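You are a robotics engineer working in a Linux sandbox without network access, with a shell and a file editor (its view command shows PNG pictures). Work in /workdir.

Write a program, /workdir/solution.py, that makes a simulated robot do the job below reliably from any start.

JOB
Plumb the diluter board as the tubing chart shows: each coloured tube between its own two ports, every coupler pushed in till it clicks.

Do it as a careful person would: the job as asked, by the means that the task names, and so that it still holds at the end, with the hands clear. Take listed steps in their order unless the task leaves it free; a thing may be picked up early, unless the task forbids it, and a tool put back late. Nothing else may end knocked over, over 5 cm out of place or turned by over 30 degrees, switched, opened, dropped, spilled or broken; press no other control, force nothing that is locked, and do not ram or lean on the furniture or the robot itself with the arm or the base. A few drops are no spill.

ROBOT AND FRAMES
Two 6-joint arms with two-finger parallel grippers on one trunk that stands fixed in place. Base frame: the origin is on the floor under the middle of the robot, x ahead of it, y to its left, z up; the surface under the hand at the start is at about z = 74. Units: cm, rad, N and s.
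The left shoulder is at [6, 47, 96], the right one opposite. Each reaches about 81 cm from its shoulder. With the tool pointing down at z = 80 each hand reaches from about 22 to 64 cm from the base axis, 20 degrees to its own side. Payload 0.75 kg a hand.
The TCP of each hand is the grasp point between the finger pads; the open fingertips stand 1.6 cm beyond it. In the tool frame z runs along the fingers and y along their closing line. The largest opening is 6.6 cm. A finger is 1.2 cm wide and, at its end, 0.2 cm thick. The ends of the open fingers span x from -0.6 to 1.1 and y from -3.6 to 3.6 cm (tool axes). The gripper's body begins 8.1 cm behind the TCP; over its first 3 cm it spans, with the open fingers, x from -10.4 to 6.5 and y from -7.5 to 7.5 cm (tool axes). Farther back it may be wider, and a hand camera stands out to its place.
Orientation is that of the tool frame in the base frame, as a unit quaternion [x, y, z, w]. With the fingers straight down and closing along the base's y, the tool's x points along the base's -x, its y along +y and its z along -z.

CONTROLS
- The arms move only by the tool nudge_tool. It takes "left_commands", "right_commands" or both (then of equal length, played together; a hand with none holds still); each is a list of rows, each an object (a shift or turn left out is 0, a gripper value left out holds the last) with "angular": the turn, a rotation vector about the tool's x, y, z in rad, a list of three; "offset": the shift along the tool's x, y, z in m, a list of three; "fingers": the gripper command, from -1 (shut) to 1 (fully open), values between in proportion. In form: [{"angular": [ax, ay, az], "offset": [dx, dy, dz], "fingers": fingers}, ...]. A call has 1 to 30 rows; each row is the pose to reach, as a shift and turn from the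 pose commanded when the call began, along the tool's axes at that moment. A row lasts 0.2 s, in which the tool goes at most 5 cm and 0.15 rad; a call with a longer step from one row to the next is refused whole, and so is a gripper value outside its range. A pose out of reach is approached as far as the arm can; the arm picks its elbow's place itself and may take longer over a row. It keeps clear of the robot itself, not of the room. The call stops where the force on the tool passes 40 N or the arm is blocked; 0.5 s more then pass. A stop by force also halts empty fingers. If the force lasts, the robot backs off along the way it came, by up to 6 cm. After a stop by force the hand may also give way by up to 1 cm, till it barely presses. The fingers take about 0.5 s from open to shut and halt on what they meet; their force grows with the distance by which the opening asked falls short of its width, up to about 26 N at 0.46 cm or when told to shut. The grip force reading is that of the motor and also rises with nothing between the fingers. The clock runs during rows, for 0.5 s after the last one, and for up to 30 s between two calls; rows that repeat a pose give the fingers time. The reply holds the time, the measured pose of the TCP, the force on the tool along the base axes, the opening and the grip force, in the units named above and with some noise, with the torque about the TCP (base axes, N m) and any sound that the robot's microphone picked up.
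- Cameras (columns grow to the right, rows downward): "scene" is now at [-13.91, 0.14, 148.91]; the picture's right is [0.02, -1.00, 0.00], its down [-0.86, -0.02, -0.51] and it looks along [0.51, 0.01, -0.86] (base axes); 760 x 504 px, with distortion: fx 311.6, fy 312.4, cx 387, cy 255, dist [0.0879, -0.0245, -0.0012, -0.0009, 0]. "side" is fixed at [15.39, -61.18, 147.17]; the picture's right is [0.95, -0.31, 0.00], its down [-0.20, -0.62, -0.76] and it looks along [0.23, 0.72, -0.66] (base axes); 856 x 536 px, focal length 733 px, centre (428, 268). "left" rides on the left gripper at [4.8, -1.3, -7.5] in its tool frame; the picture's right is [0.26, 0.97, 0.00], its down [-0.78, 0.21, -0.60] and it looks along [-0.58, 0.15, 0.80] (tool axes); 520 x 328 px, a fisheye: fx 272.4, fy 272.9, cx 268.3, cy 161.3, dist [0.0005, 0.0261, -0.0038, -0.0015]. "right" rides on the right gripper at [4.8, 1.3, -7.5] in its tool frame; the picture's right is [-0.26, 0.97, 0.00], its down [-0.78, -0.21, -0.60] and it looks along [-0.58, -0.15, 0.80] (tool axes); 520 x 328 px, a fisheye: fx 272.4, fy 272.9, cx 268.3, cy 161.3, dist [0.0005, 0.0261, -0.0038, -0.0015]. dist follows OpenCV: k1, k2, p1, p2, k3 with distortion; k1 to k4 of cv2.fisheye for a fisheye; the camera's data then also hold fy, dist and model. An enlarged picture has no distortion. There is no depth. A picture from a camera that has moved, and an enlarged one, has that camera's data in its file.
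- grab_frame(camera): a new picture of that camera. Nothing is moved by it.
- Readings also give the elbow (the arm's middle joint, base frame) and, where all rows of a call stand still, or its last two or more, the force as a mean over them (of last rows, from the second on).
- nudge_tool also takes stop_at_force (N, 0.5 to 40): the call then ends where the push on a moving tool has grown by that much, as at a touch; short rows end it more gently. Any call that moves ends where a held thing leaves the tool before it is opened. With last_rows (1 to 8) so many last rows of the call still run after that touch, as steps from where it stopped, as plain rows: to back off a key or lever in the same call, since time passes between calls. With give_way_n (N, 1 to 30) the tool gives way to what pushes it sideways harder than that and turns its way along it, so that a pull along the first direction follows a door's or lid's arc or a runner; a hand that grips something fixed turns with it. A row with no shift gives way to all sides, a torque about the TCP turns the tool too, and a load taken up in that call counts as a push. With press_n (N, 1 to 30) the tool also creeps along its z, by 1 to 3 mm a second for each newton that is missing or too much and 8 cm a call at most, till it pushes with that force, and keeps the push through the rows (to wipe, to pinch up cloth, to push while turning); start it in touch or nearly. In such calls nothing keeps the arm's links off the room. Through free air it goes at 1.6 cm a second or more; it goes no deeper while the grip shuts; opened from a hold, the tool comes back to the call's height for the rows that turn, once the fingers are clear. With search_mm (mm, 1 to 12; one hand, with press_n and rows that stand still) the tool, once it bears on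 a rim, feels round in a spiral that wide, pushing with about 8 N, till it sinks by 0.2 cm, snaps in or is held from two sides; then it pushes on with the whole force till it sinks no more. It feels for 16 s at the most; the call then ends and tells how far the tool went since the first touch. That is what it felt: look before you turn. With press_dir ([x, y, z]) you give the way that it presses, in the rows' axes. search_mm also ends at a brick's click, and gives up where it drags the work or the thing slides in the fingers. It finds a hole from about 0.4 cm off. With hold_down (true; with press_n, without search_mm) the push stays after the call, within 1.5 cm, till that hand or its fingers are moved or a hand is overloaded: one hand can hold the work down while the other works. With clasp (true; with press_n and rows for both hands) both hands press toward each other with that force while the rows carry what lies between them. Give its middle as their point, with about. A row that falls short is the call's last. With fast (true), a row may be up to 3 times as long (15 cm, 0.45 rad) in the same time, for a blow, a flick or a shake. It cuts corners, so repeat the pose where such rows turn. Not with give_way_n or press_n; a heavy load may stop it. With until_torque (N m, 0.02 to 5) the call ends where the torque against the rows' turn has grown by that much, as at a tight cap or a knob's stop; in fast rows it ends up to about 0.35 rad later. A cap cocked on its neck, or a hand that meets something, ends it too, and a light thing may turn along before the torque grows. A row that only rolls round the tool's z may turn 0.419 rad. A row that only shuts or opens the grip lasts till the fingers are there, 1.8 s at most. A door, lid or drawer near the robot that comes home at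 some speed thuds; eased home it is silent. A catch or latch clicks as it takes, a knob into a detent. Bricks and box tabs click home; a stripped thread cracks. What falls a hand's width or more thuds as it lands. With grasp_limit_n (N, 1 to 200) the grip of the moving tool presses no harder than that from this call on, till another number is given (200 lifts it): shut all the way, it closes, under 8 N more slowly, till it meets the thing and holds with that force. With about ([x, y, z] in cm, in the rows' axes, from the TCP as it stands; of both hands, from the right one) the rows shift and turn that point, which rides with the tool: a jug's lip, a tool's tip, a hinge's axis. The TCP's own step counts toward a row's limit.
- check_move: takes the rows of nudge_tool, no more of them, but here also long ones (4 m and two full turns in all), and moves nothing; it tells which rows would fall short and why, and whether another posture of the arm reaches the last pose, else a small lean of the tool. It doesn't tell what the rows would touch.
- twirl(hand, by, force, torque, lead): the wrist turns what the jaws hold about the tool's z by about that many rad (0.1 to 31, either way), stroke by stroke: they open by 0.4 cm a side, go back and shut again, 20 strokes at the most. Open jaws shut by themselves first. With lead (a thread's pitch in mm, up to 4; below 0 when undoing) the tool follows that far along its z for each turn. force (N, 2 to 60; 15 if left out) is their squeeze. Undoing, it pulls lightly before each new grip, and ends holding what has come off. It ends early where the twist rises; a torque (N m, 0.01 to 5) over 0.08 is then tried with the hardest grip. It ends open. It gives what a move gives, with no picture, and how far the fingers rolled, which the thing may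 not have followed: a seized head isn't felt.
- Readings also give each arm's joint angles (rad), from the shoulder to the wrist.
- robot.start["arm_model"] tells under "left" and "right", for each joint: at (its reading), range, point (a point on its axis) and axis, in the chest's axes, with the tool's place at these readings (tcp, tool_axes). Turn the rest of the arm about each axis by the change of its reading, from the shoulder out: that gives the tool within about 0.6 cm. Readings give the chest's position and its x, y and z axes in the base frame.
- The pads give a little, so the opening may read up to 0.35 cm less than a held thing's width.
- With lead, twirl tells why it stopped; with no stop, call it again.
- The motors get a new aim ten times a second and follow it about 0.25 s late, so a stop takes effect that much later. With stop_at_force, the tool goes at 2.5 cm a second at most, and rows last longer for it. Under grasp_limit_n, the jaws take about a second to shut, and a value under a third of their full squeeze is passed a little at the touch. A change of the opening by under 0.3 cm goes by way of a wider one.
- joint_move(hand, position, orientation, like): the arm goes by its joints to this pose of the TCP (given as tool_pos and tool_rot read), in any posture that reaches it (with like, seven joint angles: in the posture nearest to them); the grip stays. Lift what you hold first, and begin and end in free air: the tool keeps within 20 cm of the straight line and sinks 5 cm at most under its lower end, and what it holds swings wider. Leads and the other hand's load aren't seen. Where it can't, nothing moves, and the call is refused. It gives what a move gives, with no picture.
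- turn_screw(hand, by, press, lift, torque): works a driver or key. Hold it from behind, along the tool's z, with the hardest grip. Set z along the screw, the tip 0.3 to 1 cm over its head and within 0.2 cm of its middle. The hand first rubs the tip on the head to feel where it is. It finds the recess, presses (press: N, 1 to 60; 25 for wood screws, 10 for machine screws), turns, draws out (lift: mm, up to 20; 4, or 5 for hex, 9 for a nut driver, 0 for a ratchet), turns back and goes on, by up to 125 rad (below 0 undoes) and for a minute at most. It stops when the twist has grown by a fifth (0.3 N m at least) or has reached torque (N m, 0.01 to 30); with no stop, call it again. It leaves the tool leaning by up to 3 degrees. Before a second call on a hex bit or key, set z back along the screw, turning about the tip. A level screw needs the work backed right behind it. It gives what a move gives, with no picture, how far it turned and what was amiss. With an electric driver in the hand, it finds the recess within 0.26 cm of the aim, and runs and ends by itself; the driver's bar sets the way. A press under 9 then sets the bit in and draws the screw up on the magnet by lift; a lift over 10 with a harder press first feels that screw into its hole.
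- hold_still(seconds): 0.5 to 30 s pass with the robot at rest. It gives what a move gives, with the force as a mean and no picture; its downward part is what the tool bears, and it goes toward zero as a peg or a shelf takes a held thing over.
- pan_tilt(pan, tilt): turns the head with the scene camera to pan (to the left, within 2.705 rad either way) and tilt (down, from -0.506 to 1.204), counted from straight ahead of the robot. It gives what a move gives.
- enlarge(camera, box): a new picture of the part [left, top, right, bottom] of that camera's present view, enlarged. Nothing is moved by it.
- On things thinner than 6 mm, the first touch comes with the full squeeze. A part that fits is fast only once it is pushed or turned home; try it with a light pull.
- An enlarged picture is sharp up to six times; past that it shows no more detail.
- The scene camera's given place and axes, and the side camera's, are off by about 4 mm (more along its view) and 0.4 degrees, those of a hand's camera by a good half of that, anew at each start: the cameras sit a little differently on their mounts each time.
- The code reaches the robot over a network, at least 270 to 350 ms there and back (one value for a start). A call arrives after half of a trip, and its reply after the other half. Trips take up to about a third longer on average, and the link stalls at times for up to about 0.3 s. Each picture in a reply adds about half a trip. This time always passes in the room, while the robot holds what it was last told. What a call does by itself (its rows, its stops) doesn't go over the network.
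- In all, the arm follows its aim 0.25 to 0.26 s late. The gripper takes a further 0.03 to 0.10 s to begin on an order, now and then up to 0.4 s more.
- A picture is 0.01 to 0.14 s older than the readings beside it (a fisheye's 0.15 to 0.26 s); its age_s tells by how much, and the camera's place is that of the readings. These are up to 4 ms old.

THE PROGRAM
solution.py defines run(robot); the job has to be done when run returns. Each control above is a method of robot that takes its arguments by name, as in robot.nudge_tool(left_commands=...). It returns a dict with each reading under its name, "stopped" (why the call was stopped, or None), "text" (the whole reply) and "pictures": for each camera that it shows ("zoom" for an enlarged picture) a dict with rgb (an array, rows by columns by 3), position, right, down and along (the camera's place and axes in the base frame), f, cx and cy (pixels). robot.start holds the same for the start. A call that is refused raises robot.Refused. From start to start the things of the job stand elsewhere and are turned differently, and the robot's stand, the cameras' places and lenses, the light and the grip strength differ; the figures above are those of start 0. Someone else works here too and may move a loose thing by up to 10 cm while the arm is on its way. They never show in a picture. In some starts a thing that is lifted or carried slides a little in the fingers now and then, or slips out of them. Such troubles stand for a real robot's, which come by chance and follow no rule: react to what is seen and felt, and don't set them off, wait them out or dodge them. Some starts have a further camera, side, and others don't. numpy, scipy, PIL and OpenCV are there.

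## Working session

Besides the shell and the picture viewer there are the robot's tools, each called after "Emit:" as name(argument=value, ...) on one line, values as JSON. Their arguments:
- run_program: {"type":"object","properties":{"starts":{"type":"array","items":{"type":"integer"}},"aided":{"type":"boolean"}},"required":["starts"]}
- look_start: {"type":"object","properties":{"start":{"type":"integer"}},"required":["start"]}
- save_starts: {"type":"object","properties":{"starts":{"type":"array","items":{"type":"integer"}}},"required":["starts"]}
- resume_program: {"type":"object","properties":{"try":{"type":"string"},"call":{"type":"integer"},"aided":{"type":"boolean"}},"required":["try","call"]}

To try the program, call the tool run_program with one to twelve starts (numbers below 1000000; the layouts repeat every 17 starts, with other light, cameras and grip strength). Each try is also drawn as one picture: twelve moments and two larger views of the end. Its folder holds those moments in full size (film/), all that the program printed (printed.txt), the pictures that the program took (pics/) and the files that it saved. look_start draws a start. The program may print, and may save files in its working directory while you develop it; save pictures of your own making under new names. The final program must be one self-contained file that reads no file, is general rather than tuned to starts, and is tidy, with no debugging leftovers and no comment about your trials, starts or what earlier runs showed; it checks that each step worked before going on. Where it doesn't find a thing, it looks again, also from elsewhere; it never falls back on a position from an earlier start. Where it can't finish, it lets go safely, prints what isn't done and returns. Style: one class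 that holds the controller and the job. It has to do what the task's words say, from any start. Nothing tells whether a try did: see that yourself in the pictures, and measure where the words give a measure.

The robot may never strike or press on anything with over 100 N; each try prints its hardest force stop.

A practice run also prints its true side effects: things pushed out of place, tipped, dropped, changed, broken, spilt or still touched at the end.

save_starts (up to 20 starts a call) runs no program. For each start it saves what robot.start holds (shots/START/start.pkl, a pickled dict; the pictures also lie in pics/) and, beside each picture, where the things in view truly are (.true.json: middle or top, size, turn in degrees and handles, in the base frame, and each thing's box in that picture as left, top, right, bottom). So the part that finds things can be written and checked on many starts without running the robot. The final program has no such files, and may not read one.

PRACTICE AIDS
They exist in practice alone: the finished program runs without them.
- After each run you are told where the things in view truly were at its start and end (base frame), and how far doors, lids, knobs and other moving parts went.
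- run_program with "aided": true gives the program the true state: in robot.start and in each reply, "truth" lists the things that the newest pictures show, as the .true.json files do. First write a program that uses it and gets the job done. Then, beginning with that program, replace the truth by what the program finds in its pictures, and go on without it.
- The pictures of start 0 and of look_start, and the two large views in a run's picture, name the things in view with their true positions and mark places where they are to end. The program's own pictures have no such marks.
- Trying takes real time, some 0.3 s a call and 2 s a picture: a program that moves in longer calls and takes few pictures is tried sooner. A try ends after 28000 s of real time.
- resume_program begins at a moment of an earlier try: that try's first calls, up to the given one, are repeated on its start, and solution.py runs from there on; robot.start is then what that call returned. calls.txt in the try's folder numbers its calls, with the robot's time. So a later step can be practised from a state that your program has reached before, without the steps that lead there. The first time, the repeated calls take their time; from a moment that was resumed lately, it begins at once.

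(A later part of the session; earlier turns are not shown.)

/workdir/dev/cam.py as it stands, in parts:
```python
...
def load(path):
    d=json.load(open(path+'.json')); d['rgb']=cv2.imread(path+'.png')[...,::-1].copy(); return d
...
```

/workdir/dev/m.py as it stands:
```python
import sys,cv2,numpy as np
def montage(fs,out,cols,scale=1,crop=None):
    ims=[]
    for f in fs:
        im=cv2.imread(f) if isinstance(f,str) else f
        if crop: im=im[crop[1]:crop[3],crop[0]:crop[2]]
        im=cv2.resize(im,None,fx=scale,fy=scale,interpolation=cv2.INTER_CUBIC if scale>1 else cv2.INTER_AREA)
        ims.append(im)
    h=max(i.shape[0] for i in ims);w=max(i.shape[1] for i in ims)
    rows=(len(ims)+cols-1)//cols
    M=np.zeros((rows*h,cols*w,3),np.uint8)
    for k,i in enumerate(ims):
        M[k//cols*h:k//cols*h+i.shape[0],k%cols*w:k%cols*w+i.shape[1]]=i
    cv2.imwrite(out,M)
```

View /workdir/runs/028_start211/film.png

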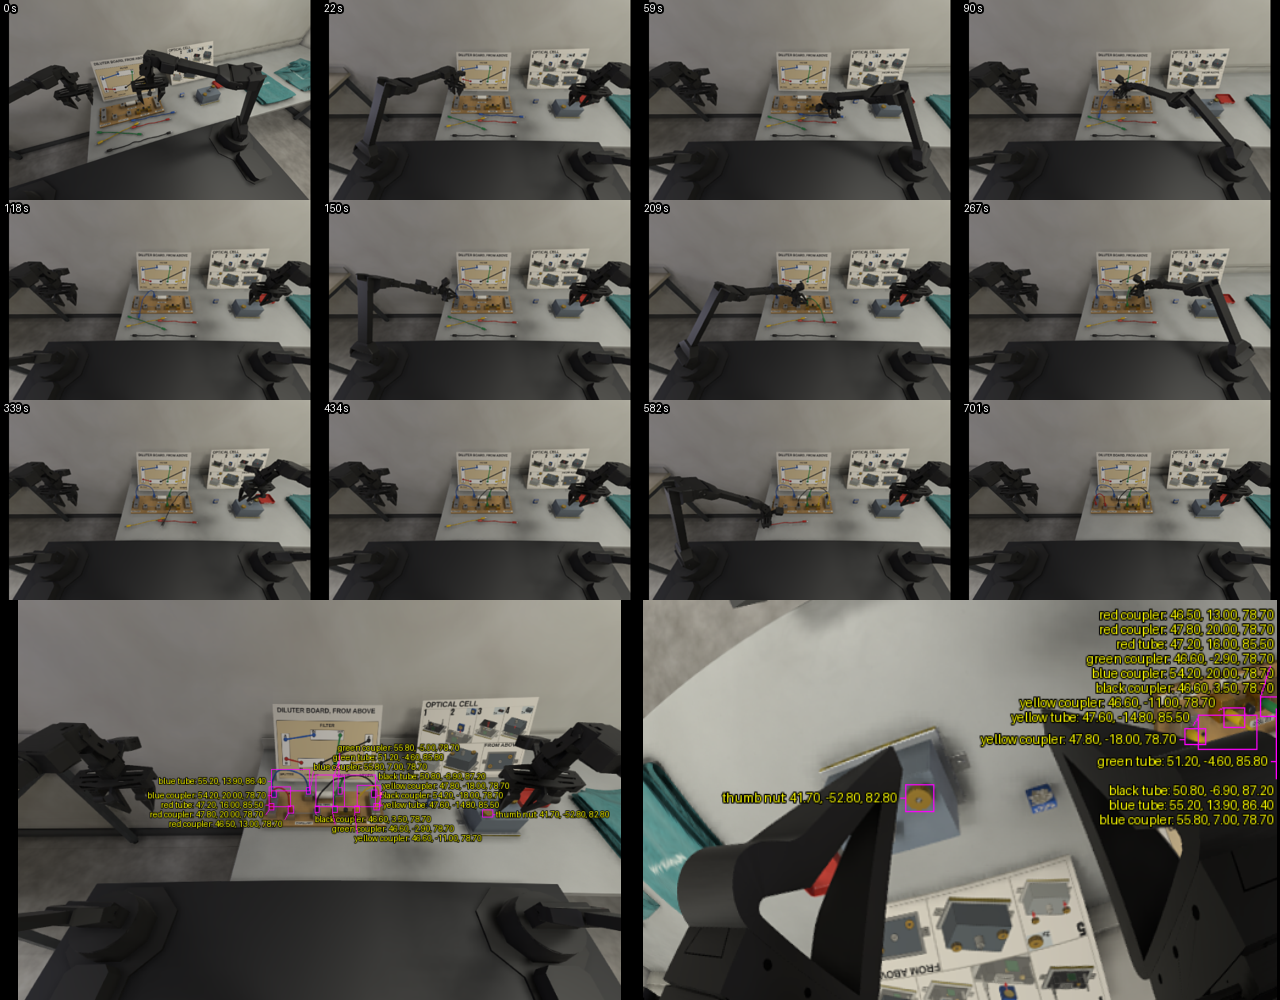

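Emit:
run_program(starts=[216,217,218,219,220,31416,27183,141421,173205,223607,577215,999983])

```text
start 216: the program ran to its end; ended at 796 s after 349 calls; force stops 0; side effects: none; picture: runs/029_start216/film.png
truly, at the start (base frame, cm): black tube middle [29.5, -7.5, 74.3]; black coupler middle [28.4, 11.5, 74.7], turned 3.0 degrees; black coupler middle [30.2, -26.5, 74.7], turned 3.0 degrees; blue tube middle [33.7, -1.9, 74.3]; blue coupler middle [32.8, 13.0, 74.7], turned 3.0 degrees; blue coupler middle [34.4, -16.9, 74.7], turned 3.0 degrees; green tube middle [37.0, 3.9, 74.4]; green coupler middle [36.9, 17.4, 74.7], turned 0.0 degrees; green coupler middle [36.9, -9.6, 74.7], turned 0.0 degrees; red tube middle [43.4, -11.4, 74.4]; red coupler middle [40.6, 0.8, 74.7], turned 13.0 degrees; red coupler middle [46.2, -23.6, 74.7], turned 13.0 degrees; yellow tube middle [43.9, 7.7, 74.4]; yellow coupler middle [43.0, 20.1, 74.7], turned 4.0 degrees; yellow coupler middle [44.7, -4.8, 74.7], turned 4.0 degrees
truly, at the end (base frame, cm): black tube middle [55.7, -6.9, 87.2]; black coupler middle [51.6, 3.5, 78.7], turned 61.0 degrees; black coupler middle [59.2, -18.0, 78.7], turned -91.0 degrees; blue tube middle [60.1, 13.1, 86.3]; blue coupler middle [59.2, 20.0, 78.7], turned -48.0 degrees; blue coupler middle [60.8, 7.0, 78.7], turned 154.0 degrees; green tube middle [56.4, -4.3, 85.9]; green coupler middle [51.6, -3.0, 78.7], turned -57.0 degrees; green coupler middle [60.8, -5.0, 78.7], turned -116.0 degrees; red tube middle [52.4, 16.0, 85.5]; red coupler middle [52.8, 20.0, 78.7], turned -67.0 degrees; red coupler middle [51.6, 13.0, 78.7], turned -141.0 degrees; yellow tube middle [52.5, -13.9, 85.5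]; yellow coupler middle [51.6, -11.0, 78.7], turned -6.0 degrees; yellow coupler middle [52.8, -18.0, 78.7], turned -71.0 degrees; thumb nut middle [46.7, -52.8, 82.8], turned -90.0 degrees
All ten couplers clicked home.

start 217: the program ran to its end; ended at 867 s after 398 calls; force stops 0; side effects: none; picture: runs/029_start217/film.png
truly, at the start (base frame, cm): black tube middle [29.0, -18.6, 74.3]; black coupler middle [23.9, -0.3, 74.7], turned 14.0 degrees; black coupler middle [34.1, -36.9, 74.7], turned 15.0 degrees; blue tube middle [28.8, -15.6, 74.6]; blue coupler middle [29.7, -0.7, 74.7], turned 1.0 degrees; blue coupler middle [25.6, -30.2, 74.7], turned -22.0 degrees; green tube middle [32.4, 1.4, 74.4]; green coupler middle [32.5, 14.9, 74.7], turned 1.0 degrees; green coupler middle [31.3, -12.0, 74.7], turned -5.0 degrees; red tube middle [34.2, -9.0, 74.4]; red coupler middle [34.5, 3.5, 74.7], turned -1.0 degrees; red coupler middle [33.2, -21.5, 74.7], turned -6.0 degrees; yellow tube middle [40.7, -10.4, 74.4]; yellow coupler middle [40.3, 2.1, 74.7], turned 1.0 degrees; yellow coupler middle [40.8, -22.9, 74.7], turned 1.0 degrees; crusted mirror middle [52.5, -50.0, 76.0], turned -90.0 degrees
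truly, at the end (base frame, cm): black tube middle [50.7, -16.8, 87.2]; black coupler middle [46.6, -6.5, 78.7], turned 70.0 degrees; black coupler middle [54.2, -28.0, 78.7], turned -74.0 degrees; blue tube middle [55.2, 3.8, 86.4]; blue coupler middle [54.2, 10.0, 78.7], turned 30.0 degrees; blue coupler middle [55.8, -3.0, 78.7], turned -80.0 degrees; green tube middle [51.4, -14.0, 85.9]; green coupler middle [46.6, -13.0, 78.7], turned -53.0 degrees; green coupler middle [55.8, -15.0, 78.7], turned -103.0 degrees; red tube middle [47.4, 6.1, 85.5]; red coupler middle [47.8, 10.0, 78.7], turned -73.0 degrees; red coupler middle [46.6, 3.0, 78.7], turned -140.0 degrees; yellow tube middle [47.4, -23.9, 85.5]; yellow coupler middle [46.6, -21.0, 78.7], turned -12.0 degrees; yellow coupler middle [47.8, -28.0, 78.7], turned -71.0 degrees; thumb nut middle [41.7, -62.8, 82.8], turned -90.0 degrees
All ten couplers clicked home.

start 218: the program ran to its end; ended at 905 s after 418 calls; force stops 0; side effects: none; picture: runs/029_start218/film.png
truly, at the start (base frame, cm): black tube middle [24.1, -5.1, 74.3]; black coupler middle [23.4, 13.9, 74.7], turned 2.0 degrees; black coupler middle [24.6, -24.1, 74.7], turned 2.0 degrees; blue tube middle [28.8, -8.4, 74.3]; blue coupler middle [29.2, 6.6, 74.7], turned -2.0 degrees; blue coupler middle [28.2, -23.4, 74.7], turned -2.0 degrees; green tube middle [32.0, 4.2, 74.4]; green coupler middle [33.3, 17.6, 74.7], turned -6.0 degrees; green coupler middle [30.5, -9.2, 74.7], turned -6.0 degrees; red tube middle [33.6, -4.7, 74.4]; red coupler middle [34.8, 7.8, 74.7], turned -6.0 degrees; red coupler middle [32.3, -17.1, 74.7], turned -6.0 degrees; yellow tube middle [39.8, -7.9, 74.4];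 yellow coupler middle [38.9, 4.5, 74.7], turned 4.0 degrees; yellow coupler middle [40.6, -20.4, 74.7], turned 4.0 degrees
truly, at the end (base frame, cm): black tube middle [50.7, -11.8, 87.2]; black coupler middle [46.6, -1.5, 78.7], turned 75.0 degrees; black coupler middle [54.2, -23.0, 78.7], turned -63.0 degrees; blue tube middle [54.9, 8.2, 86.4]; blue coupler middle [54.2, 15.0, 78.7], turned -56.0 degrees; blue coupler middle [55.8, 2.0, 78.7], turned 149.0 degrees; green tube middle [51.4, -9.4, 85.9]; green coupler middle [46.6, -8.0, 78.7], turned -63.0 degrees; green coupler middle [55.8, -10.0, 78.7], turned -149.0 degrees; red tube middle [47.4, 11.1, 85.5]; red coupler middle [47.8, 15.0, 78.7], turned -73.0 degrees; red coupler middle [46.6, 8.0, 78.7], turned -124.0 degrees; yellow tube middle [47.1, -19.0, 85.5]; yellow coupler middle [46.6, -16.0, 78.7], turned -47.0 degrees; yellow coupler middle [47.8, -23.0, 78.7], turned -21.0 degrees; thumb nut middle [41.7, -57.8, 82.8], turned -90.0 degrees
All ten couplers clicked home.

start 219: the program ran to its end; ended at 851 s after 358 calls; force stops 0; side effects: none; picture: runs/029_start219/film.png
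truly, at the start (base frame, cm): black tube middle [29.4, -0.1, 74.3]; black coupler middle [31.1, 18.8, 74.7], turned -6.0 degrees; black coupler middle [27.4, -19.0, 74.7], turned -6.0 degrees; blue tube middle [33.6, -7.1, 74.3]; blue coupler middle [32.3, 7.9, 74.7], turned 4.0 degrees; blue coupler middle [34.5, -22.0, 74.7], turned 4.0 degrees; green tube middle [36.4, 4.2, 74.4]; green coupler middle [35.4, 17.7, 74.7], turned 4.0 degrees; green coupler middle [37.2, -9.3, 74.7], turned 4.0 degrees; red tube middle [41.0, -3.5, 74.4]; red coupler middle [41.0, 8.9, 74.7], turned -1.0 degrees; red coupler middle [40.8, -16.0, 74.7], turned -1.0 degrees; yellow tube middle [44.1, 13.4, 74.4]; yellow coupler middle [42.3, 25.7, 74.7], turned 7.0 degrees; yellow coupler middle [45.6, 1.0, 74.7], turned 7.0 degrees
truly, at the end (base frame, cm): black tube middle [55.8, -6.8, 87.2]; black coupler middle [51.6, 3.5, 78.7], turned 64.0 degrees; black coupler middle [59.2, -18.0, 78.7], turned -89.0 degrees; blue tube middle [60.2, 13.0, 86.4]; blue coupler middle [59.2, 20.0, 78.7], turned -45.0 degrees; blue coupler middle [60.7, 7.0, 78.7], turned 163.0 degrees; green tube middle [56.6, -3.9, 85.9]; green coupler middle [51.6, -3.0, 78.7], turned -53.0 degrees; green coupler middle [60.8, -5.0, 78.7], turned -112.0 degrees; red tube middle [52.6, 16.0, 85.5]; red coupler middle [52.8, 20.0, 78.7], turned -64.0 degrees; red coupler middle [51.6, 13.0, 78.7], turned -143.0 degrees; yellow tube middle [52.5, -13.9, 85.5]; yellow coupler middle [51.6, -10.9, 78.7], turned -29.0 degrees; yellow coupler middle [52.8, -18.0, 78.7], turned -66.0 degrees; thumb nut middle [46.7, -52.8, 82.8], turned -90.0 degrees
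All ten couplers clicked home.

start 220: the program ran to its end; ended at 1197 s after 516 calls; force stops 0; side effects: none; picture: runs/029_start220/film.png
truly, at the start (base frame, cm): black tube middle [24.7, -4.0, 74.3]; black coupler middle [24.5, 15.0, 74.7], turned 0.0 degrees; black coupler middle [24.5, -23.0, 74.7], turned 0.0 degrees; blue tube middle [27.7, -13.7, 74.3]; blue coupler middle [27.2, 1.3, 74.7], turned 1.0 degrees; blue coupler middle [27.9, -28.7, 74.7], turned 1.0 degrees; green tube middle [30.2, 2.7, 74.4]; green coupler middle [28.7, 16.1, 74.7], turned 6.0 degrees; green coupler middle [31.4, -10.8, 74.7], turned 6.0 degrees; red tube middle [36.5, -9.3, 74.4]; red coupler middle [34.3, 3.0, 74.7], turned 10.0 degrees; red coupler middle [38.6, -21.6, 74.7], turned 10.0 degrees; yellow tube middle [38.7, 3.6, 74.4]; yellow coupler middle [38.8, 16.1, 74.7], turned -1.0 degrees; yellow coupler middle [38.4, -8.9, 74.7], turned -1.0 degrees
truly, at the end (base frame, cm): black tube middle [50.8, -12.2, 87.2]; black coupler middle [46.6, -1.5, 78.7], turned -61.0 degrees; black coupler middle [54.2, -23.0, 78.7], turned -107.0 degrees; blue tube middle [58.9, 11.1, 82.8]; blue coupler middle [63.1, 22.3, 75.6], turned -95.0 degrees; blue coupler middle [55.8, 2.0, 78.7], turned -75.0 degrees; green tube middle [51.6, -9.2, 85.9]; green coupler middle [46.6, -8.0, 78.7], turned -68.0 degrees; green coupler middle [55.8, -10.1, 78.7], turned -119.0 degrees; red tube middle [47.2, 11.0, 85.5]; red coupler middle [47.8, 15.0, 78.7], turned -80.0 degrees; red coupler middle [46.5, 8.0, 78.7], turned -126.0 degrees; yellow tube middle [47.3, -18.9, 85.5]; yellow coupler middle [46.6, -16.0, 78.7], turned -29.0 degrees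; yellow coupler middle [47.8, -23.0, 78.7], turned -53.0 degrees; thumb nut middle [41.7, -57.8, 82.8], turned -90.0 degrees
Not plugged in: splitter A

start 31416: the program ran to its end; ended at 759 s after 355 calls; force stops 0; side effects: none; picture: runs/029_start31416/film.png
truly, at the start (base frame, cm): black tube middle [24.9, 11.6, 74.3]; black coupler middle [25.8, 30.6, 74.7], turned -3.0 degrees; black coupler middle [23.7, -7.3, 74.7], turned -3.0 degrees; blue tube middle [28.3, 4.3, 74.3]; blue coupler middle [27.8, 19.2, 74.7], turned 1.0 degrees; blue coupler middle [28.5, -10.7, 74.7], turned 1.0 degrees; green tube middle [32.4, 15.3, 74.4]; green coupler middle [34.0, 28.7, 74.7], turned -7.0 degrees; green coupler middle [30.6, 2.0, 74.7], turned -7.0 degrees; red tube middle [38.2, -5.2, 74.4]; red coupler middle [35.9, 7.1, 74.7], turned 10.0 degrees; red coupler middle [40.4, -17.5, 74.7], turned 10.0 degrees; yellow tube middle [40.1, 10.0, 74.4]; yellow coupler middle [39.7, 22.5, 74.7], turned 1.0 degrees; yellow coupler middle [40.3, -2.5, 74.7], turned 1.0 degrees; crusted mirror middle [52.5, -35.0, 76.0], turned -90.0 degrees
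truly, at the end (base frame, cm): black tube middle [50.7, -2.5, 87.2]; black coupler middle [46.6, 8.5, 78.7], turned -47.0 degrees; black coupler middle [54.2, -13.0, 78.7], turned 180.0 degrees; blue tube middle [55.1, 18.2, 86.4]; blue coupler middle [54.2, 25.0, 78.7], turned -59.0 degrees; blue coupler middle [55.8, 12.0, 78.7], turned -174.0 degrees; green tube middle [51.5, 0.8, 85.9]; green coupler middle [46.6, 2.0, 78.7], turned -67.0 degrees; green coupler middle [55.8, 0.0, 78.7], turned -104.0 degrees; red tube middle [47.3, 21.0, 85.5]; red coupler middle [47.8, 25.0, 78.7], turned -75.0 degrees; red coupler middle [46.6, 18.0, 78.7], turned -132.0 degrees; yellow tube middle [47.4, -8.9, 85.5]; yellow coupler middle [46.6, -6.0, 78.7], turned -6.0 degrees; yellow coupler middle [47.8, -13.0, 78.7], turned -61.0 degrees; thumb nut middle [41.7, -47.8, 82.8], turned -90.0 degrees
All ten couplers clicked home.

start 27183: the program ran to its end; ended at 843 s after 388 calls; force stops 0; side effects: none; picture: runs/029_start27183/film.png
truly, at the start (base frame, cm): black tube middle [24.9, 11.6, 74.3]; black coupler middle [25.8, 30.6, 74.7], turned -3.0 degrees; black coupler middle [23.7, -7.3, 74.7], turned -3.0 degrees; blue tube middle [28.3, 4.3, 74.3]; blue coupler middle [27.8, 19.2, 74.7], turned 1.0 degrees; blue coupler middle [28.5, -10.7, 74.7], turned 1.0 degrees; green tube middle [32.4, 15.3, 74.4]; green coupler middle [34.0, 28.7, 74.7], turned -7.0 degrees; green coupler middle [30.6, 2.0, 74.7], turned -7.0 degrees; red tube middle [38.2, -5.2, 74.4]; red coupler middle [35.9, 7.1, 74.7], turned 10.0 degrees; red coupler middle [40.4, -17.5, 74.7], turned 10.0 degrees; yellow tube middle [40.1, 10.0, 74.4]; yellow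 coupler middle [39.7, 22.5, 74.7], turned 1.0 degrees; yellow coupler middle [40.3, -2.5, 74.7], turned 1.0 degrees
truly, at the end (base frame, cm): black tube middle [50.5, -2.5, 87.2]; black coupler middle [46.6, 8.5, 78.7], turned -53.0 degrees; black coupler middle [54.2, -13.0, 78.7], turned -151.0 degrees; blue tube middle [55.2, 18.1, 86.3]; blue coupler middle [54.2, 25.0, 78.7], turned -66.0 degrees; blue coupler middle [55.8, 12.0, 78.7], turned -178.0 degrees; green tube middle [51.6, 0.9, 85.9]; green coupler middle [46.6, 2.0, 78.7], turned -66.0 degrees; green coupler middle [55.8, 0.0, 78.7], turned -125.0 degrees; red tube middle [47.3, 21.0, 85.5]; red coupler middle [47.8, 25.0, 78.7], turned -77.0 degrees; red coupler middle [46.6, 18.0, 78.7], turned -110.0 degrees; yellow tube middle [47.3, -9.0, 85.5]; yellow coupler middle [46.6, -6.0, 78.7], turned -19.0 degrees; yellow coupler middle [47.8, -13.0, 78.7], turned -60.0 degrees; thumb nut middle [41.7, -47.8, 82.8], turned -90.0 degrees
All ten couplers clicked home.

start 141421: the program ran to its end; ended at 807 s after 343 calls; force stops 0; side effects: none; picture: runs/029_start141421/film.png
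truly, at the start (base frame, cm): black tube middle [29.4, -0.1, 74.3]; black coupler middle [31.1, 18.8, 74.7], turned -6.0 degrees; black coupler middle [27.4, -19.0, 74.7], turned -6.0 degrees; blue tube middle [33.5, -7.1, 74.3]; blue coupler middle [32.3, 7.9, 74.7], turned 4.0 degrees; blue coupler middle [34.5, -22.0, 74.7], turned 4.0 degrees; green tube middle [36.4, 4.2, 74.4]; green coupler middle [35.4, 17.7, 74.7], turned 4.0 degrees; green coupler middle [37.2, -9.3, 74.7], turned 4.0 degrees; red tube middle [41.0, -3.6, 74.4]; red coupler middle [41.0, 8.9, 74.7], turned -1.0 degrees; red coupler middle [40.8, -16.1, 74.7], turned -1.0 degrees; yellow tube middle [44.1, 13.3, 74.4]; yellow coupler middle [42.4, 25.7, 74.7], turned 7.0 degrees; yellow coupler middle [45.6, 0.9, 74.7], turned 7.0 degrees
truly, at the end (base frame, cm): black tube middle [55.7, -6.9, 87.2]; black coupler middle [51.6, 3.5, 78.7], turned 58.0 degrees; black coupler middle [59.2, -18.0, 78.7], turned -91.0 degrees; blue tube middle [60.1, 13.0, 86.4]; blue coupler middle [59.2, 20.0, 78.7], turned -46.0 degrees; blue coupler middle [60.7, 7.0, 78.7], turned 171.0 degrees; green tube middle [56.6, -4.0, 85.9]; green coupler middle [51.6, -3.0, 78.7], turned -56.0 degrees; green coupler middle [60.8, -5.0, 78.7], turned -107.0 degrees; red tube middle [52.5, 16.0, 85.5]; red coupler middle [52.8, 20.0, 78.7], turned -66.0 degrees; red coupler middle [51.6, 13.0, 78.7], turned -117.0 degrees; yellow tube middle [52.4, -13.9, 85.5]; yellow coupler middle [51.6, -11.0, 78.7], turned -18.0 degrees; yellow coupler middle [52.8, -18.0, 78.7], turned -69.0 degrees; thumb nut middle [46.7, -52.8, 82.8], turned -90.0 degrees
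All ten couplers clicked home.

start 173205: the program ran to its end; ended at 728 s after 318 calls; force stops 0; side effects: none; picture: runs/029_start173205/film.png
truly, at the start (base frame, cm): black tube middle [29.3, 6.5, 74.3]; black coupler middle [29.2, 25.5, 74.7], turned 0.0 degrees; black coupler middle [29.1, -12.5, 74.7], turned 0.0 degrees; blue tube middle [33.0, -0.7, 74.3]; blue coupler middle [31.9, 14.3, 74.7], turned 4.0 degrees; blue coupler middle [33.8, -15.7, 74.7], turned 4.0 degrees; green tube middle [37.4, 10.2, 74.4]; green coupler middle [38.1, 23.7, 74.7], turned -4.0 degrees; green coupler middle [36.5, -3.2, 74.7], turned -4.0 degrees; red tube middle [41.8, -4.6, 74.4]; red coupler middle [39.4, 7.6, 74.7], turned 9.0 degrees; red coupler middle [44.3, -16.9, 74.7], turned 12.0 degrees; yellow tube middle [43.9, 9.2, 74.4]; yellow coupler middle [42.2, 21.6, 74.7], turned 5.0 degrees; yellow coupler middle [46.2, -3.1, 74.7], turned 12.0 degrees
truly, at the end (base frame, cm): black tube middle [55.7, -2.4, 87.2]; black coupler middle [51.6, 8.5, 78.7], turned -59.0 degrees; black coupler middle [59.2, -13.0, 78.7], turned -134.0 degrees; blue tube middle [60.2, 18.1, 86.4]; blue coupler middle [59.2, 25.0, 78.7], turned -51.0 degrees; blue coupler middle [60.8, 12.0, 78.7], turned -175.0 degrees; green tube middle [56.7, 0.9, 85.8]; green coupler middle [51.6, 2.0, 78.7], turned -59.0 degrees; green coupler middle [60.8, 0.0, 78.7], turned -137.0 degrees; red tube middle [52.4, 21.0, 85.5]; red coupler middle [52.8, 25.0, 78.7], turned -70.0 degrees; red coupler middle [51.6, 18.0, 78.7], turned -113.0 degrees; yellow tube middle [52.7, -10.0, 85.5]; yellow coupler middle [51.6, -6.0, 78.7], turned 2.0 degrees;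 yellow coupler middle [52.8, -13.0, 78.7], turned -122.0 degrees; thumb nut middle [46.7, -47.8, 82.8], turned -90.0 degrees
All ten couplers clicked home.

start 223607: the program ran to its end; ended at 876 s after 404 calls; force stops 0; side effects: none; picture: runs/029_start223607/film.png
truly, at the start (base frame, cm): black tube middle [22.7, -1.5, 74.3]; black coupler middle [22.3, 17.4, 74.7], turned 1.0 degrees; black coupler middle [22.8, -20.6, 74.7], turned 1.0 degrees; blue tube middle [28.1, 1.5, 74.3]; blue coupler middle [26.2, 16.4, 74.7], turned 6.0 degrees; blue coupler middle [29.6, -13.4, 74.7], turned 6.0 degrees; green tube middle [32.4, 15.4, 74.4]; green coupler middle [33.3, 28.8, 74.7], turned -4.0 degrees; green coupler middle [31.3, 1.9, 74.7], turned -4.0 degrees; red tube middle [36.6, 0.4, 74.4]; red coupler middle [36.4, 12.9, 74.7], turned 0.0 degrees; red coupler middle [36.6, -12.1, 74.7], turned 0.0 degrees; yellow tube middle [39.0, 16.2, 74.4]; yellow coupler middle [39.5, 28.7, 74.7], turned -2.0 degrees; yellow coupler middle [38.4, 3.7, 74.7], turned -2.0 degrees; crusted mirror middle [52.5, -35.0, 76.0], turned -90.0 degrees
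truly, at the end (base frame, cm): black tube middle [50.8, -2.4, 87.2]; black coupler middle [46.6, 8.5, 78.7], turned -56.0 degrees; black coupler middle [54.2, -13.0, 78.7], turned -165.0 degrees; blue tube middle [55.2, 18.1, 86.3]; blue coupler middle [54.2, 25.0, 78.7], turned -68.0 degrees; blue coupler middle [55.8, 12.0, 78.7], turned 164.0 degrees; green tube middle [51.6, 0.8, 85.9]; green coupler middle [46.6, 2.0, 78.7], turned -67.0 degrees; green coupler middle [55.8, 0.0, 78.7], turned -121.0 degrees; red tube middle [47.3, 21.0, 85.5]; red coupler middle [47.8, 25.0, 78.7], turned -87.0 degrees; red coupler middle [46.6, 18.0, 78.7], turned -116.0 degrees; yellow tube middle [47.5, -8.9, 85.5]; yellow coupler middle [46.6, -6.0, 78.7], turned -23.0 degrees; yellow coupler middle [47.8, -13.0, 78.7], turned -58.0 degrees; thumb nut middle [41.7, -47.8, 82.8], turned -90.0 degrees
All ten couplers clicked home.

start 577215: the program ran to its end; ended at 857 s after 399 calls; force stops 0; side effects: none; picture: runs/029_start577215/film.png
truly, at the start (base frame, cm): black tube middle [24.1, -5.1, 74.3]; black coupler middle [23.4, 13.9, 74.7], turned 2.0 degrees; black coupler middle [24.6, -24.1, 74.7], turned 2.0 degrees; blue tube middle [28.8, -8.4, 74.3]; blue coupler middle [29.2, 6.6, 74.7], turned -2.0 degrees; blue coupler middle [28.2, -23.4, 74.7], turned -2.0 degrees; green tube middle [32.0, 4.2, 74.4]; green coupler middle [33.3, 17.6, 74.7], turned -6.0 degrees; green coupler middle [30.5, -9.2, 74.7], turned -6.0 degrees; red tube middle [33.6, -4.7, 74.4]; red coupler middle [34.8, 7.8, 74.7], turned -6.0 degrees; red coupler middle [32.3, -17.1, 74.7], turned -6.0 degrees; yellow tube middle [39.8, -7.9, 74.4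]; yellow coupler middle [38.9, 4.5, 74.7], turned 4.0 degrees; yellow coupler middle [40.6, -20.4, 74.7], turned 4.0 degrees
truly, at the end (base frame, cm): black tube middle [50.8, -11.8, 87.2]; black coupler middle [46.6, -1.5, 78.7], turned 78.0 degrees; black coupler middle [54.2, -23.0, 78.7], turned -64.0 degrees; blue tube middle [55.3, 8.7, 86.5]; blue coupler middle [54.2, 15.0, 78.7], turned -12.0 degrees; blue coupler middle [55.8, 2.0, 78.7], turned -74.0 degrees; green tube middle [51.4, -9.4, 85.9]; green coupler middle [46.6, -8.0, 78.7], turned -65.0 degrees; green coupler middle [55.8, -10.0, 78.7], turned -116.0 degrees; red tube middle [47.3, 11.1, 85.5]; red coupler middle [47.8, 15.0, 78.7], turned -74.0 degrees; red coupler middle [46.6, 8.0, 78.7], turned -125.0 degrees; yellow tube middle [47.4, -19.1, 85.5]; yellow coupler middle [46.6, -16.0, 78.7], turned -36.0 degrees; yellow coupler middle [47.8, -23.0, 78.7], turned -56.0 degrees; thumb nut middle [41.7, -57.8, 82.8], turned -90.0 degrees
All ten couplers clicked home.

start 999983: the program ran to its end; ended at 777 s after 352 calls; force stops 0; side effects: none; picture: runs/029_start999983/film.png
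truly, at the start (base frame, cm): black tube middle [29.3, 6.5, 74.3]; black coupler middle [29.2, 25.5, 74.7], turned 0.0 degrees; black coupler middle [29.1, -12.5, 74.7], turned 0.0 degrees; blue tube middle [33.0, -0.7, 74.3]; blue coupler middle [31.9, 14.3, 74.7], turned 4.0 degrees; blue coupler middle [33.8, -15.7, 74.7], turned 4.0 degrees; green tube middle [37.4, 10.2, 74.4]; green coupler middle [38.1, 23.7, 74.7], turned -4.0 degrees; green coupler middle [36.5, -3.2, 74.7], turned -4.0 degrees; red tube middle [41.8, -4.6, 74.4]; red coupler middle [39.4, 7.6, 74.7], turned 9.0 degrees; red coupler middle [44.3, -16.9, 74.7], turned 12.0 degrees; yellow tube middle [43.9, 9.2, 74.4]; yellow coupler middle [42.2, 21.6, 74.7], turned 5.0 degrees; yellow coupler middle [46.2, -3.1, 74.7], turned 12.0 degrees; thumb nut middle [46.7, -47.8, 82.8], turned -90.0 degrees
truly, at the end (base frame, cm): black tube middle [55.7, -2.5, 87.2]; black coupler middle [51.6, 8.5, 78.7], turned -39.0 degrees; black coupler middle [59.2, -13.0, 78.7], turned -163.0 degrees; blue tube middle [60.3, 18.1, 86.3]; blue coupler middle [59.2, 25.0, 78.7], turned -53.0 degrees; blue coupler middle [60.8, 12.0, 78.7], turned 179.0 degrees; green tube middle [56.7, 0.9, 85.8]; green coupler middle [51.6, 2.0, 78.7], turned -58.0 degrees; green coupler middle [60.8, 0.0, 78.7], turned -151.0 degrees; red tube middle [52.4, 20.9, 85.5]; red coupler middle [52.8, 25.0, 78.7], turned -71.0 degrees; red coupler middle [51.6, 17.9, 78.7], turned -105.0 degrees; yellow tube middle [52.8, -10.0, 85.5]; yellow coupler middle [51.6, -6.0, 78.7], turned 1.0 degrees; yellow coupler middle [52.8, -13.1, 78.7], turned -122.0 degrees; thumb nut middle [46.7, -47.8, 82.8], turned -90.0 degrees
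All ten couplers clicked home.
```

View /workdir/runs/029_start220/film.png

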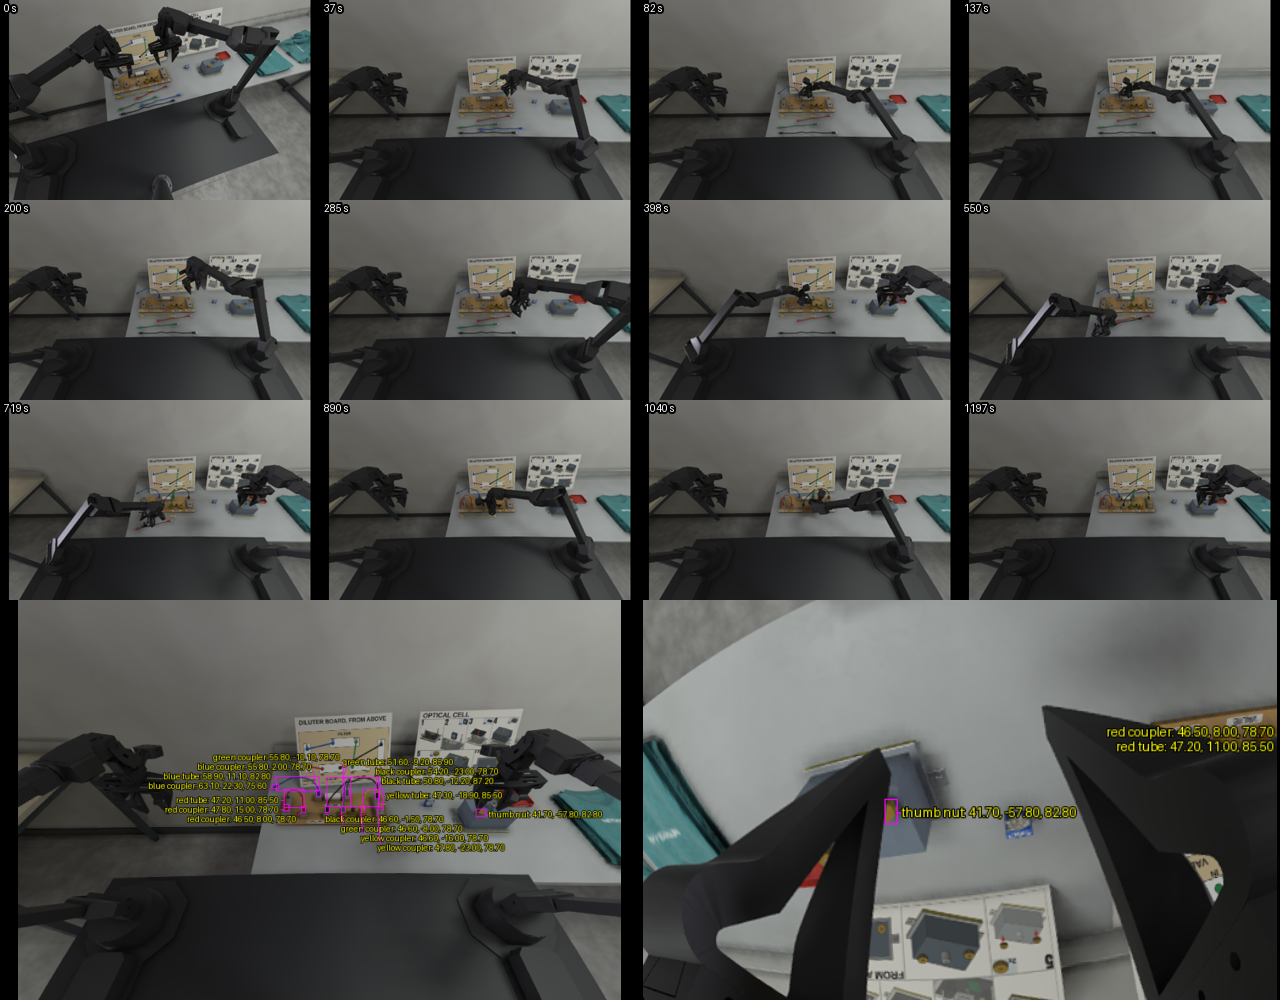

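```bash
cd /workdir && md5sum solution.py && cp solution.py dev/solution_028.py && ls runs/029_start220/pics | head -80 | tr '\n' ' '; ls runs/029_start220/pics | wc -l; sed -n 1,130p runs/029_start220/calls.txt | tr '\n' ';'; cat dev/vv.py
```

```text
c25bdd7517674a346e0388a20fd2a295  solution.py
000_left.json 000_left.png 000_right.json 000_right.png 000_scene.json 000_scene.png 000_side.json 000_side.png 008_scene.json 008_scene.png 009_zoom.json 009_zoom.png 010_zoom.json 010_zoom.png 014_zoom.json 014_zoom.png 015_zoom.json 015_zoom.png 021_zoom.json 021_zoom.png 022_zoom.json 022_zoom.png 025_zoom.json 025_zoom.png 029_zoom.json 029_zoom.png 031_zoom.json 031_zoom.png 034_zoom.json 034_zoom.png 039_zoom.json 039_zoom.png 041_zoom.json 041_zoom.png 048_zoom.json 048_zoom.png 054_zoom.json 054_zoom.png 059_zoom.json 059_zoom.png 065_zoom.json 065_zoom.png 072_zoom.json 072_zoom.png 074_zoom.json 074_zoom.png 078_zoom.json 078_zoom.png 080_zoom.json 080_zoom.png 086_zoom.json 086_zoom.png 092_zoom.json 092_zoom.png 095_zoom.json 095_zoom.png 103_zoom.json 103_zoom.png 107_zoom.json 107_zoom.png 110_zoom.json 110_zoom.png 115_zoom.json 115_zoom.png 117_zoom.json 117_zoom.png 120_zoom.json 120_zoom.png 122_zoom.json 122_zoom.png 124_zoom.json 124_zoom.png 128_zoom.json 128_zoom.png 131_zoom.json 131_zoom.png 136_zoom.json 136_zoom.png 138_zoom.json 138_zoom.png 350
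1 0.9 s joint_move;2 6.6 s nudge_tool;3 7.7 s joint_move;4 12.5 s nudge_tool;5 14.0 s pan_tilt;6 14.4 s grab_frame;7 14.9 s enlarge;8 15.7 s enlarge;9 17.1 s joint_move;10 23.1 s nudge_tool;11 23.5 s enlarge;12 24.1 s enlarge;13 30.6 s nudge_tool;14 31.6 s joint_move;15 37.5 s nudge_tool;16 37.8 s enlarge;17 38.4 s enlarge;18 44.3 s nudge_tool;19 44.7 s enlarge;20 47.8 s joint_move;21 53.0 s nudge_tool;22 53.4 s enlarge;23 57.3 s nudge_tool;24 57.6 s enlarge;25 60.2 s nudge_tool;26 60.6 s enlarge;27 62.2 s nudge_tool;28 69.1 s nudge_tool;29 70.1 s nudge_tool;30 70.5 s enlarge;31 73.0 s nudge_tool;32 73.4 s enlarge;33 75.8 s nudge_tool;34 77.9 s nudge_tool;35 79.9 s nudge_tool;36 82.0 s nudge_tool;37 82.3 s enlarge;38 84.6 s nudge_tool;39 86.7 s nudge_tool;40 88.7 s nudge_tool;41 90.8 s nudge_tool;42 91.1 s enlarge;43 93.4 s nudge_tool;44 95.4 s nudge_tool;45 97.5 s nudge_tool;46 97.8 s enlarge;47 100.1 s nudge_tool;48 102.2 s nudge_tool;49 104.2 s nudge_tool;50 106.3 s nudge_tool;51 106.6 s enlarge;52 108.9 s nudge_tool;53 110.9 s nudge_tool;54 113.0 s nudge_tool;55 115.0 s nudge_tool;56 115.4 s enlarge;57 118.5 s nudge_tool;58 118.9 s enlarge;59 121.0 s nudge_tool;60 122.2 s nudge_tool;61 122.5 s enlarge;62 125.2 s nudge_tool;63 125.6 s enlarge;64 128.1 s nudge_tool;65 130.1 s nudge_tool;66 132.2 s nudge_tool;67 134.2 s nudge_tool;68 134.6 s enlarge;69 137.0 s nudge_tool;70 139.1 s nudge_tool;71 141.1 s nudge_tool;72 143.2 s nudge_tool;73 143.5 s enlarge;74 146.6 s nudge_tool;75 146.9 s enlarge;76 149.8 s nudge_tool;77 151.2 s nudge_tool;78 152.8 s nudge_tool;79 154.4 s nudge_tool;80 161.3 s nudge_tool;81 162.6 s nudge_tool;82 162.9 s enlarge;83 165.5 s joint_move;84 170.6 s nudge_tool;85 170.9 s enlarge;86 176.3 s nudge_tool;87 176.6 s enlarge;88 183.2 s nudge_tool;89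 184.2 s joint_move;90 189.1 s nudge_tool;91 189.4 s enlarge;92 193.8 s nudge_tool;93 194.1 s enlarge;94 200.1 s nudge_tool;95 200.4 s enlarge;96 204.7 s nudge_tool;97 205.1 s enlarge;98 210.4 s nudge_tool;99 210.8 s enlarge;100 213.5 s joint_move;101 218.5 s nudge_tool;102 218.9 s enlarge;103 224.2 s nudge_tool;104 224.5 s enlarge;105 231.1 s nudge_tool;106 232.2 s joint_move;107 237.0 s nudge_tool;108 237.3 s enlarge;109 241.7 s nudge_tool;110 242.0 s enlarge;111 248.0 s nudge_tool;112 248.3 s enlarge;113 252.7 s nudge_tool;114 253.0 s enlarge;115 258.2 s nudge_tool;116 258.6 s enlarge;117 261.1 s joint_move;118 266.2 s nudge_tool;119 266.5 s enlarge;120 271.8 s nudge_tool;121 272.2 s enlarge;122 278.7 s nudge_tool;123 279.8 s joint_move;124 284.6 s nudge_tool;125 285.0 s enlarge;126 289.4 s nudge_tool;127 289.8 s enlarge;128 295.7 s nudge_tool;129 296.0 s enlarge;130 300.4 s nudge_tool;import sys; sys.path.insert(0,'/workdir/dev')
from m import montage
import cv2
# vv.py cols size run:ids run:ids ...
cols=int(sys.argv[1]); size=int(sys.argv[2]); ims=[]
for a in sys.argv[3:]:
    run,spec=a.split(':'); ids=[]
    for p in spec.split(','):
        a,*b=p.split('-'); ids+=range(int(a),int((b or [a])[0])+1)
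    for i in ids:
        im=cv2.imread('/workdir/runs/%s/dbg/%03d.jpg'%(run,i))
        if im is not None:
            im=cv2.resize(im,None,fx=size/max(im.shape),fy=size/max(im.shape),interpolation=cv2.INTER_AREA)
            cv2.putText(im,run[-2:],(im.shape[1]-30,14),0,0.5,(0,255,255),1); ims.append(im)
montage(ims,'/workdir/view/a.png',cols)
```

```bash
cd /workdir && cat > dev/pp.py <<'EOF'
import sys,glob; sys.path.insert(0,'/workdir/dev')
from m import montage
import cv2
# pp.py run cols size first last
run,cols,size,a,b=sys.argv[1],*map(int,sys.argv[2:6]); ims=[]
for f in sorted(glob.glob('/workdir/runs/%s/pics/*_zoom.png'%run)):
    n=int(f.split('/')[-1].split('_')[0])
    if a<=n<=b:
        im=cv2.imread(f); im=cv2.resize(im,None,fx=size/max(im.shape),fy=size/max(im.shape),interpolation=cv2.INTER_AREA)
        cv2.putText(im,str(n),(4,16),0,0.6,(0,255,255),2); ims.append(im)
montage(ims,'/workdir/view/a.png',cols)
EOF
python dev/pp.py 029_start220 5 330 25 110
```

```text
(no output)
```

View /workdir/view/a.png

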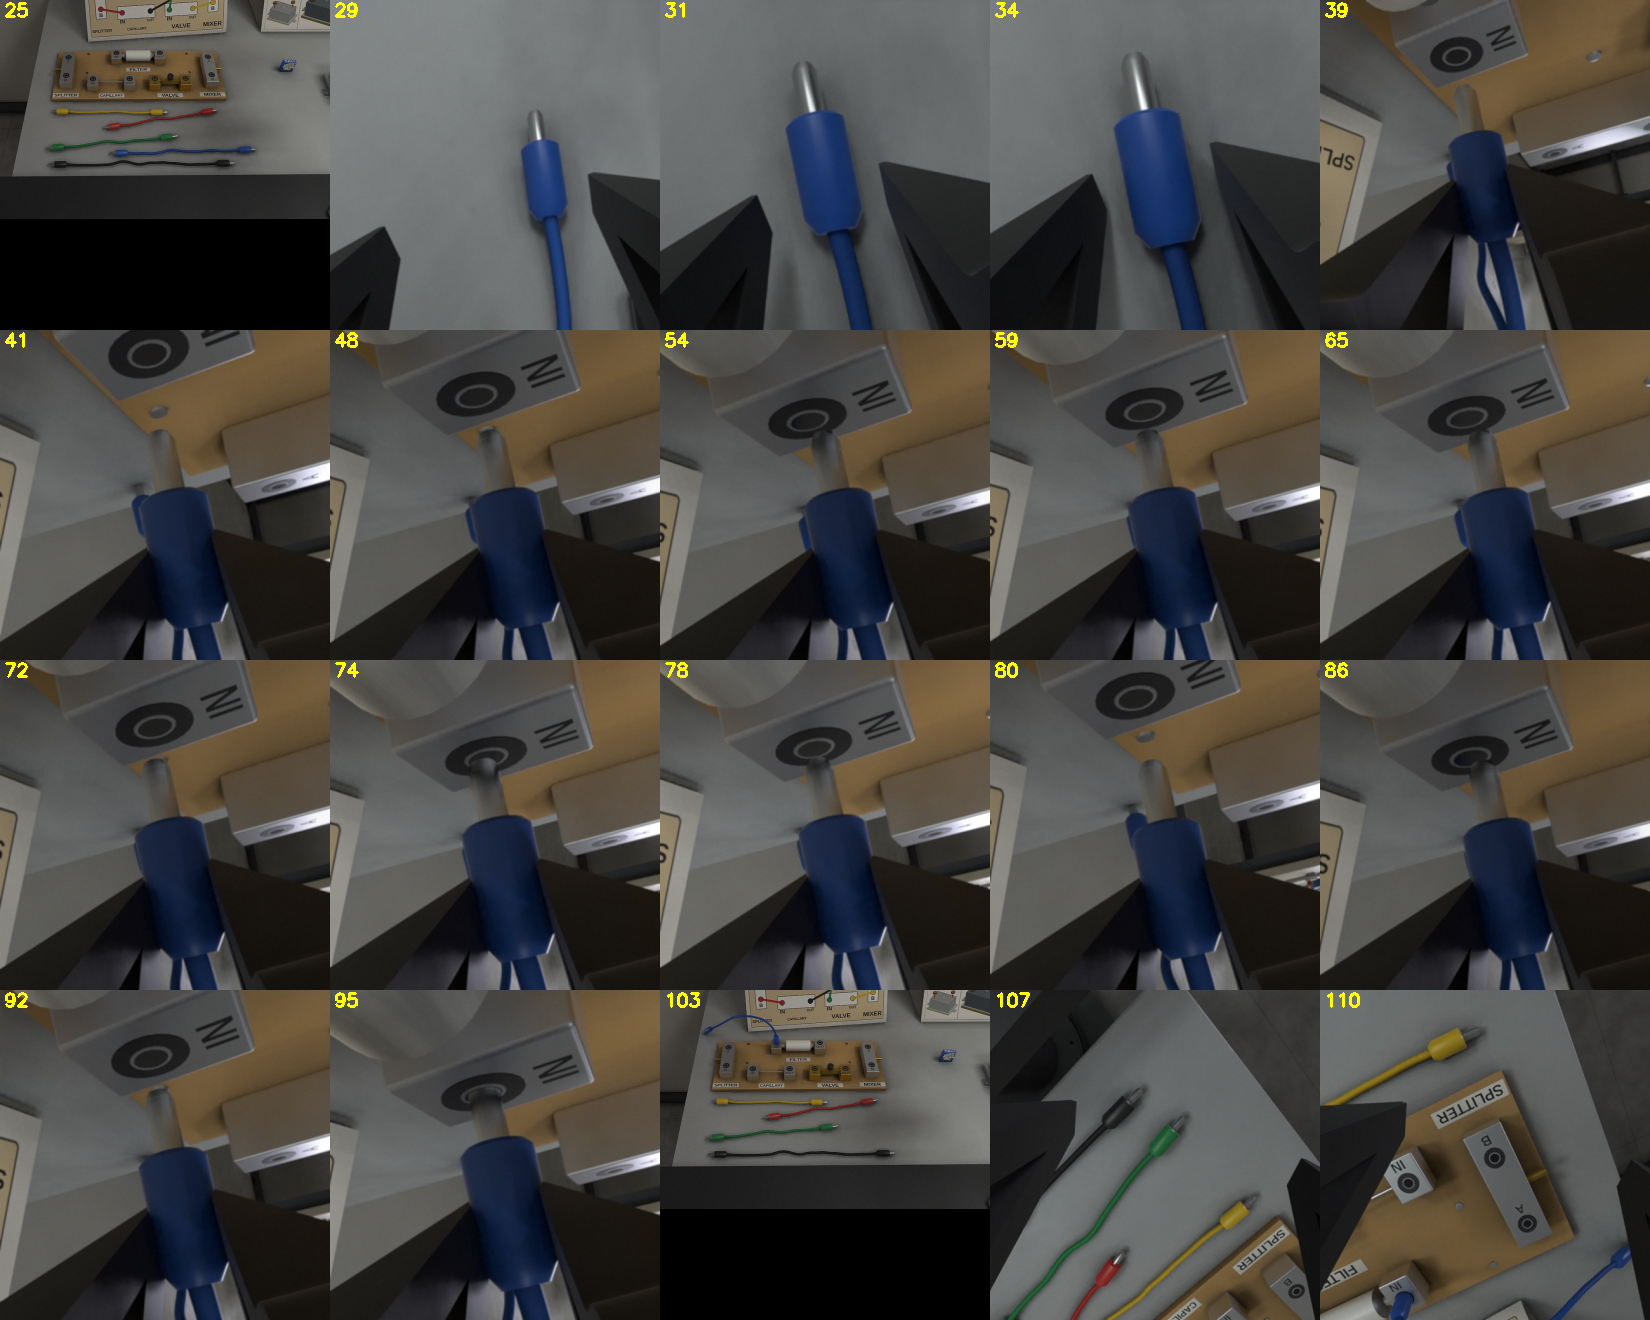

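```bash
cd /workdir && ls shots | tr '\n' ' ' && python - <<'EOF'
import json,glob,numpy as np
for s in range(17):
    T={}
    for f in glob.glob(f'shots/{s}/**/*.true.json',recursive=True):
        d=json.load(open(f)); d=d if isinstance(d,list) else d.get('things',d)
        for t in d: T.setdefault(t['name'],t)
    print(s,[ (n,{k:v for k,v in t.items() if k not in('name','box')}) for n,t in T.items() if 'tube' not in n and 'coupler' not in n])
EOF
sed -n 120,200p dev/tail.py; cat dev/drop.py
```

```text
0 1 10 11 12 13 14 15 16 2 3 4 5 6 7 8 9 0 []
1 []
2 [('crusted mirror', {'centre': [52.5, -45.0, 76.0], 'size': [3.4, 1.2, 4.0], 'yaw': -90.0, 'tilt': 0, 'foot_top_z': [74.0, 78.0]})]
3 []
4 [('tubing chart', {'centre': [70.1, -10.0, 87.3], 'size': [42.0, 19.3, 26.5], 'yaw': -90.0, 'tilt': 0, 'foot_top_z': [74.0, 100.5]})]
5 []
6 [('crusted mirror', {'centre': [52.5, -35.0, 76.0], 'size': [3.4, 1.2, 4.0], 'yaw': -90.0, 'tilt': 0, 'foot_top_z': [74.0, 78.0]})]
7 [('crusted mirror', {'centre': [52.5, -40.0, 76.0], 'size': [3.4, 1.2, 4.0], 'yaw': -90.0, 'tilt': 0, 'foot_top_z': [74.0, 78.0]})]
8 []
9 []
10 []
11 [('crusted mirror', {'centre': [57.5, -40.0, 76.0], 'size': [3.4, 1.2, 4.0], 'yaw': -90.0, 'tilt': 0, 'foot_top_z': [74.0, 78.0]})]
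12 [('tubing chart', {'centre': [77.1, 2.2, 87.3], 'size': [42.0, 19.3, 26.5], 'yaw': -84.0, 'tilt': 0, 'foot_top_z': [74.0, 100.5]})]
13 [('crusted mirror', {'centre': [52.5, -50.0, 76.0], 'size': [3.4, 1.2, 4.0], 'yaw': -90.0, 'tilt': 0, 'foot_top_z': [74.0, 78.0]})]
14 [('crusted mirror', {'centre': [52.5, -45.0, 76.0], 'size': [3.4, 1.2, 4.0], 'yaw': -90.0, 'tilt': 0, 'foot_top_z': [74.0, 78.0]})]
15 [('crusted mirror', {'centre': [57.5, -40.0, 76.0], 'size': [3.4, 1.2, 4.0], 'yaw': -90.0, 'tilt': 0, 'foot_top_z': [74.0, 78.0]})]
16 []
            P.readings = dict(robot.start); P.lenses = {}; P.drift = {h: np.zeros(3) for h in SIDE}; P.lead = {h: np.zeros(6) for h in SIDE}; P.seated = {}
    else: P = Plumber(robot)
    _S['P'] = P
    try: (DEV_RUN(P) if 'DEV_RUN' in globals() else P.run())
    except Exception:
        note(traceback.format_exc()); print(traceback.format_exc()[-600:])
    note('END seated', P.seated); print('t=%.0f calls=%d pics=%d' % (P.readings['t'], _S['n'], _S['pic']))

# ---- dev: simulated drops
_D = {'rng': None, 'in': False, 'done': {}}
_deliver0, _follow0 = Plumber.deliver, Plumber.follow
def deliver(self, hand, colour, other):
    if _D['rng'] is None: _D['rng'] = np.random.default_rng(int(abs(self.board[0, 3] * 1e4)) + SEED)
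    key = (colour, len(self.open_ports(colour)))
    _D['in'] = key not in _D['done'] and _D['rng'].random() < PDROP
    _D['done'][key] = 1
    try: return _deliver0(self, hand, colour, other)
    finally: _D['in'] = False
def follow(self, hand, path, opening=None):
    if _D['in']:
        _D['in'] = False
        k = max(2, int(len(path) * min(1, _D['rng'].uniform(0.25, 1.15))))
        _follow0(self, hand, path[:k])
        note('!! DROP at', '%.0f,%.0f,%.0f' % tuple(carry(inverse(self.board), carry(self.tool(hand), self.held[0]))), '%d/%d' % (k, len(path)))
        self.grip(hand, 3.0); self.call('hold_still', seconds=1.0)
        self.held = (self.held[0] * 0 + FINGER_CORNER, self.held[1])
        return False
    return _follow0(self, hand, path, opening)
Plumber.deliver, Plumber.follow = deliver, follow
SEED, PDROP = 2, 0.25
```

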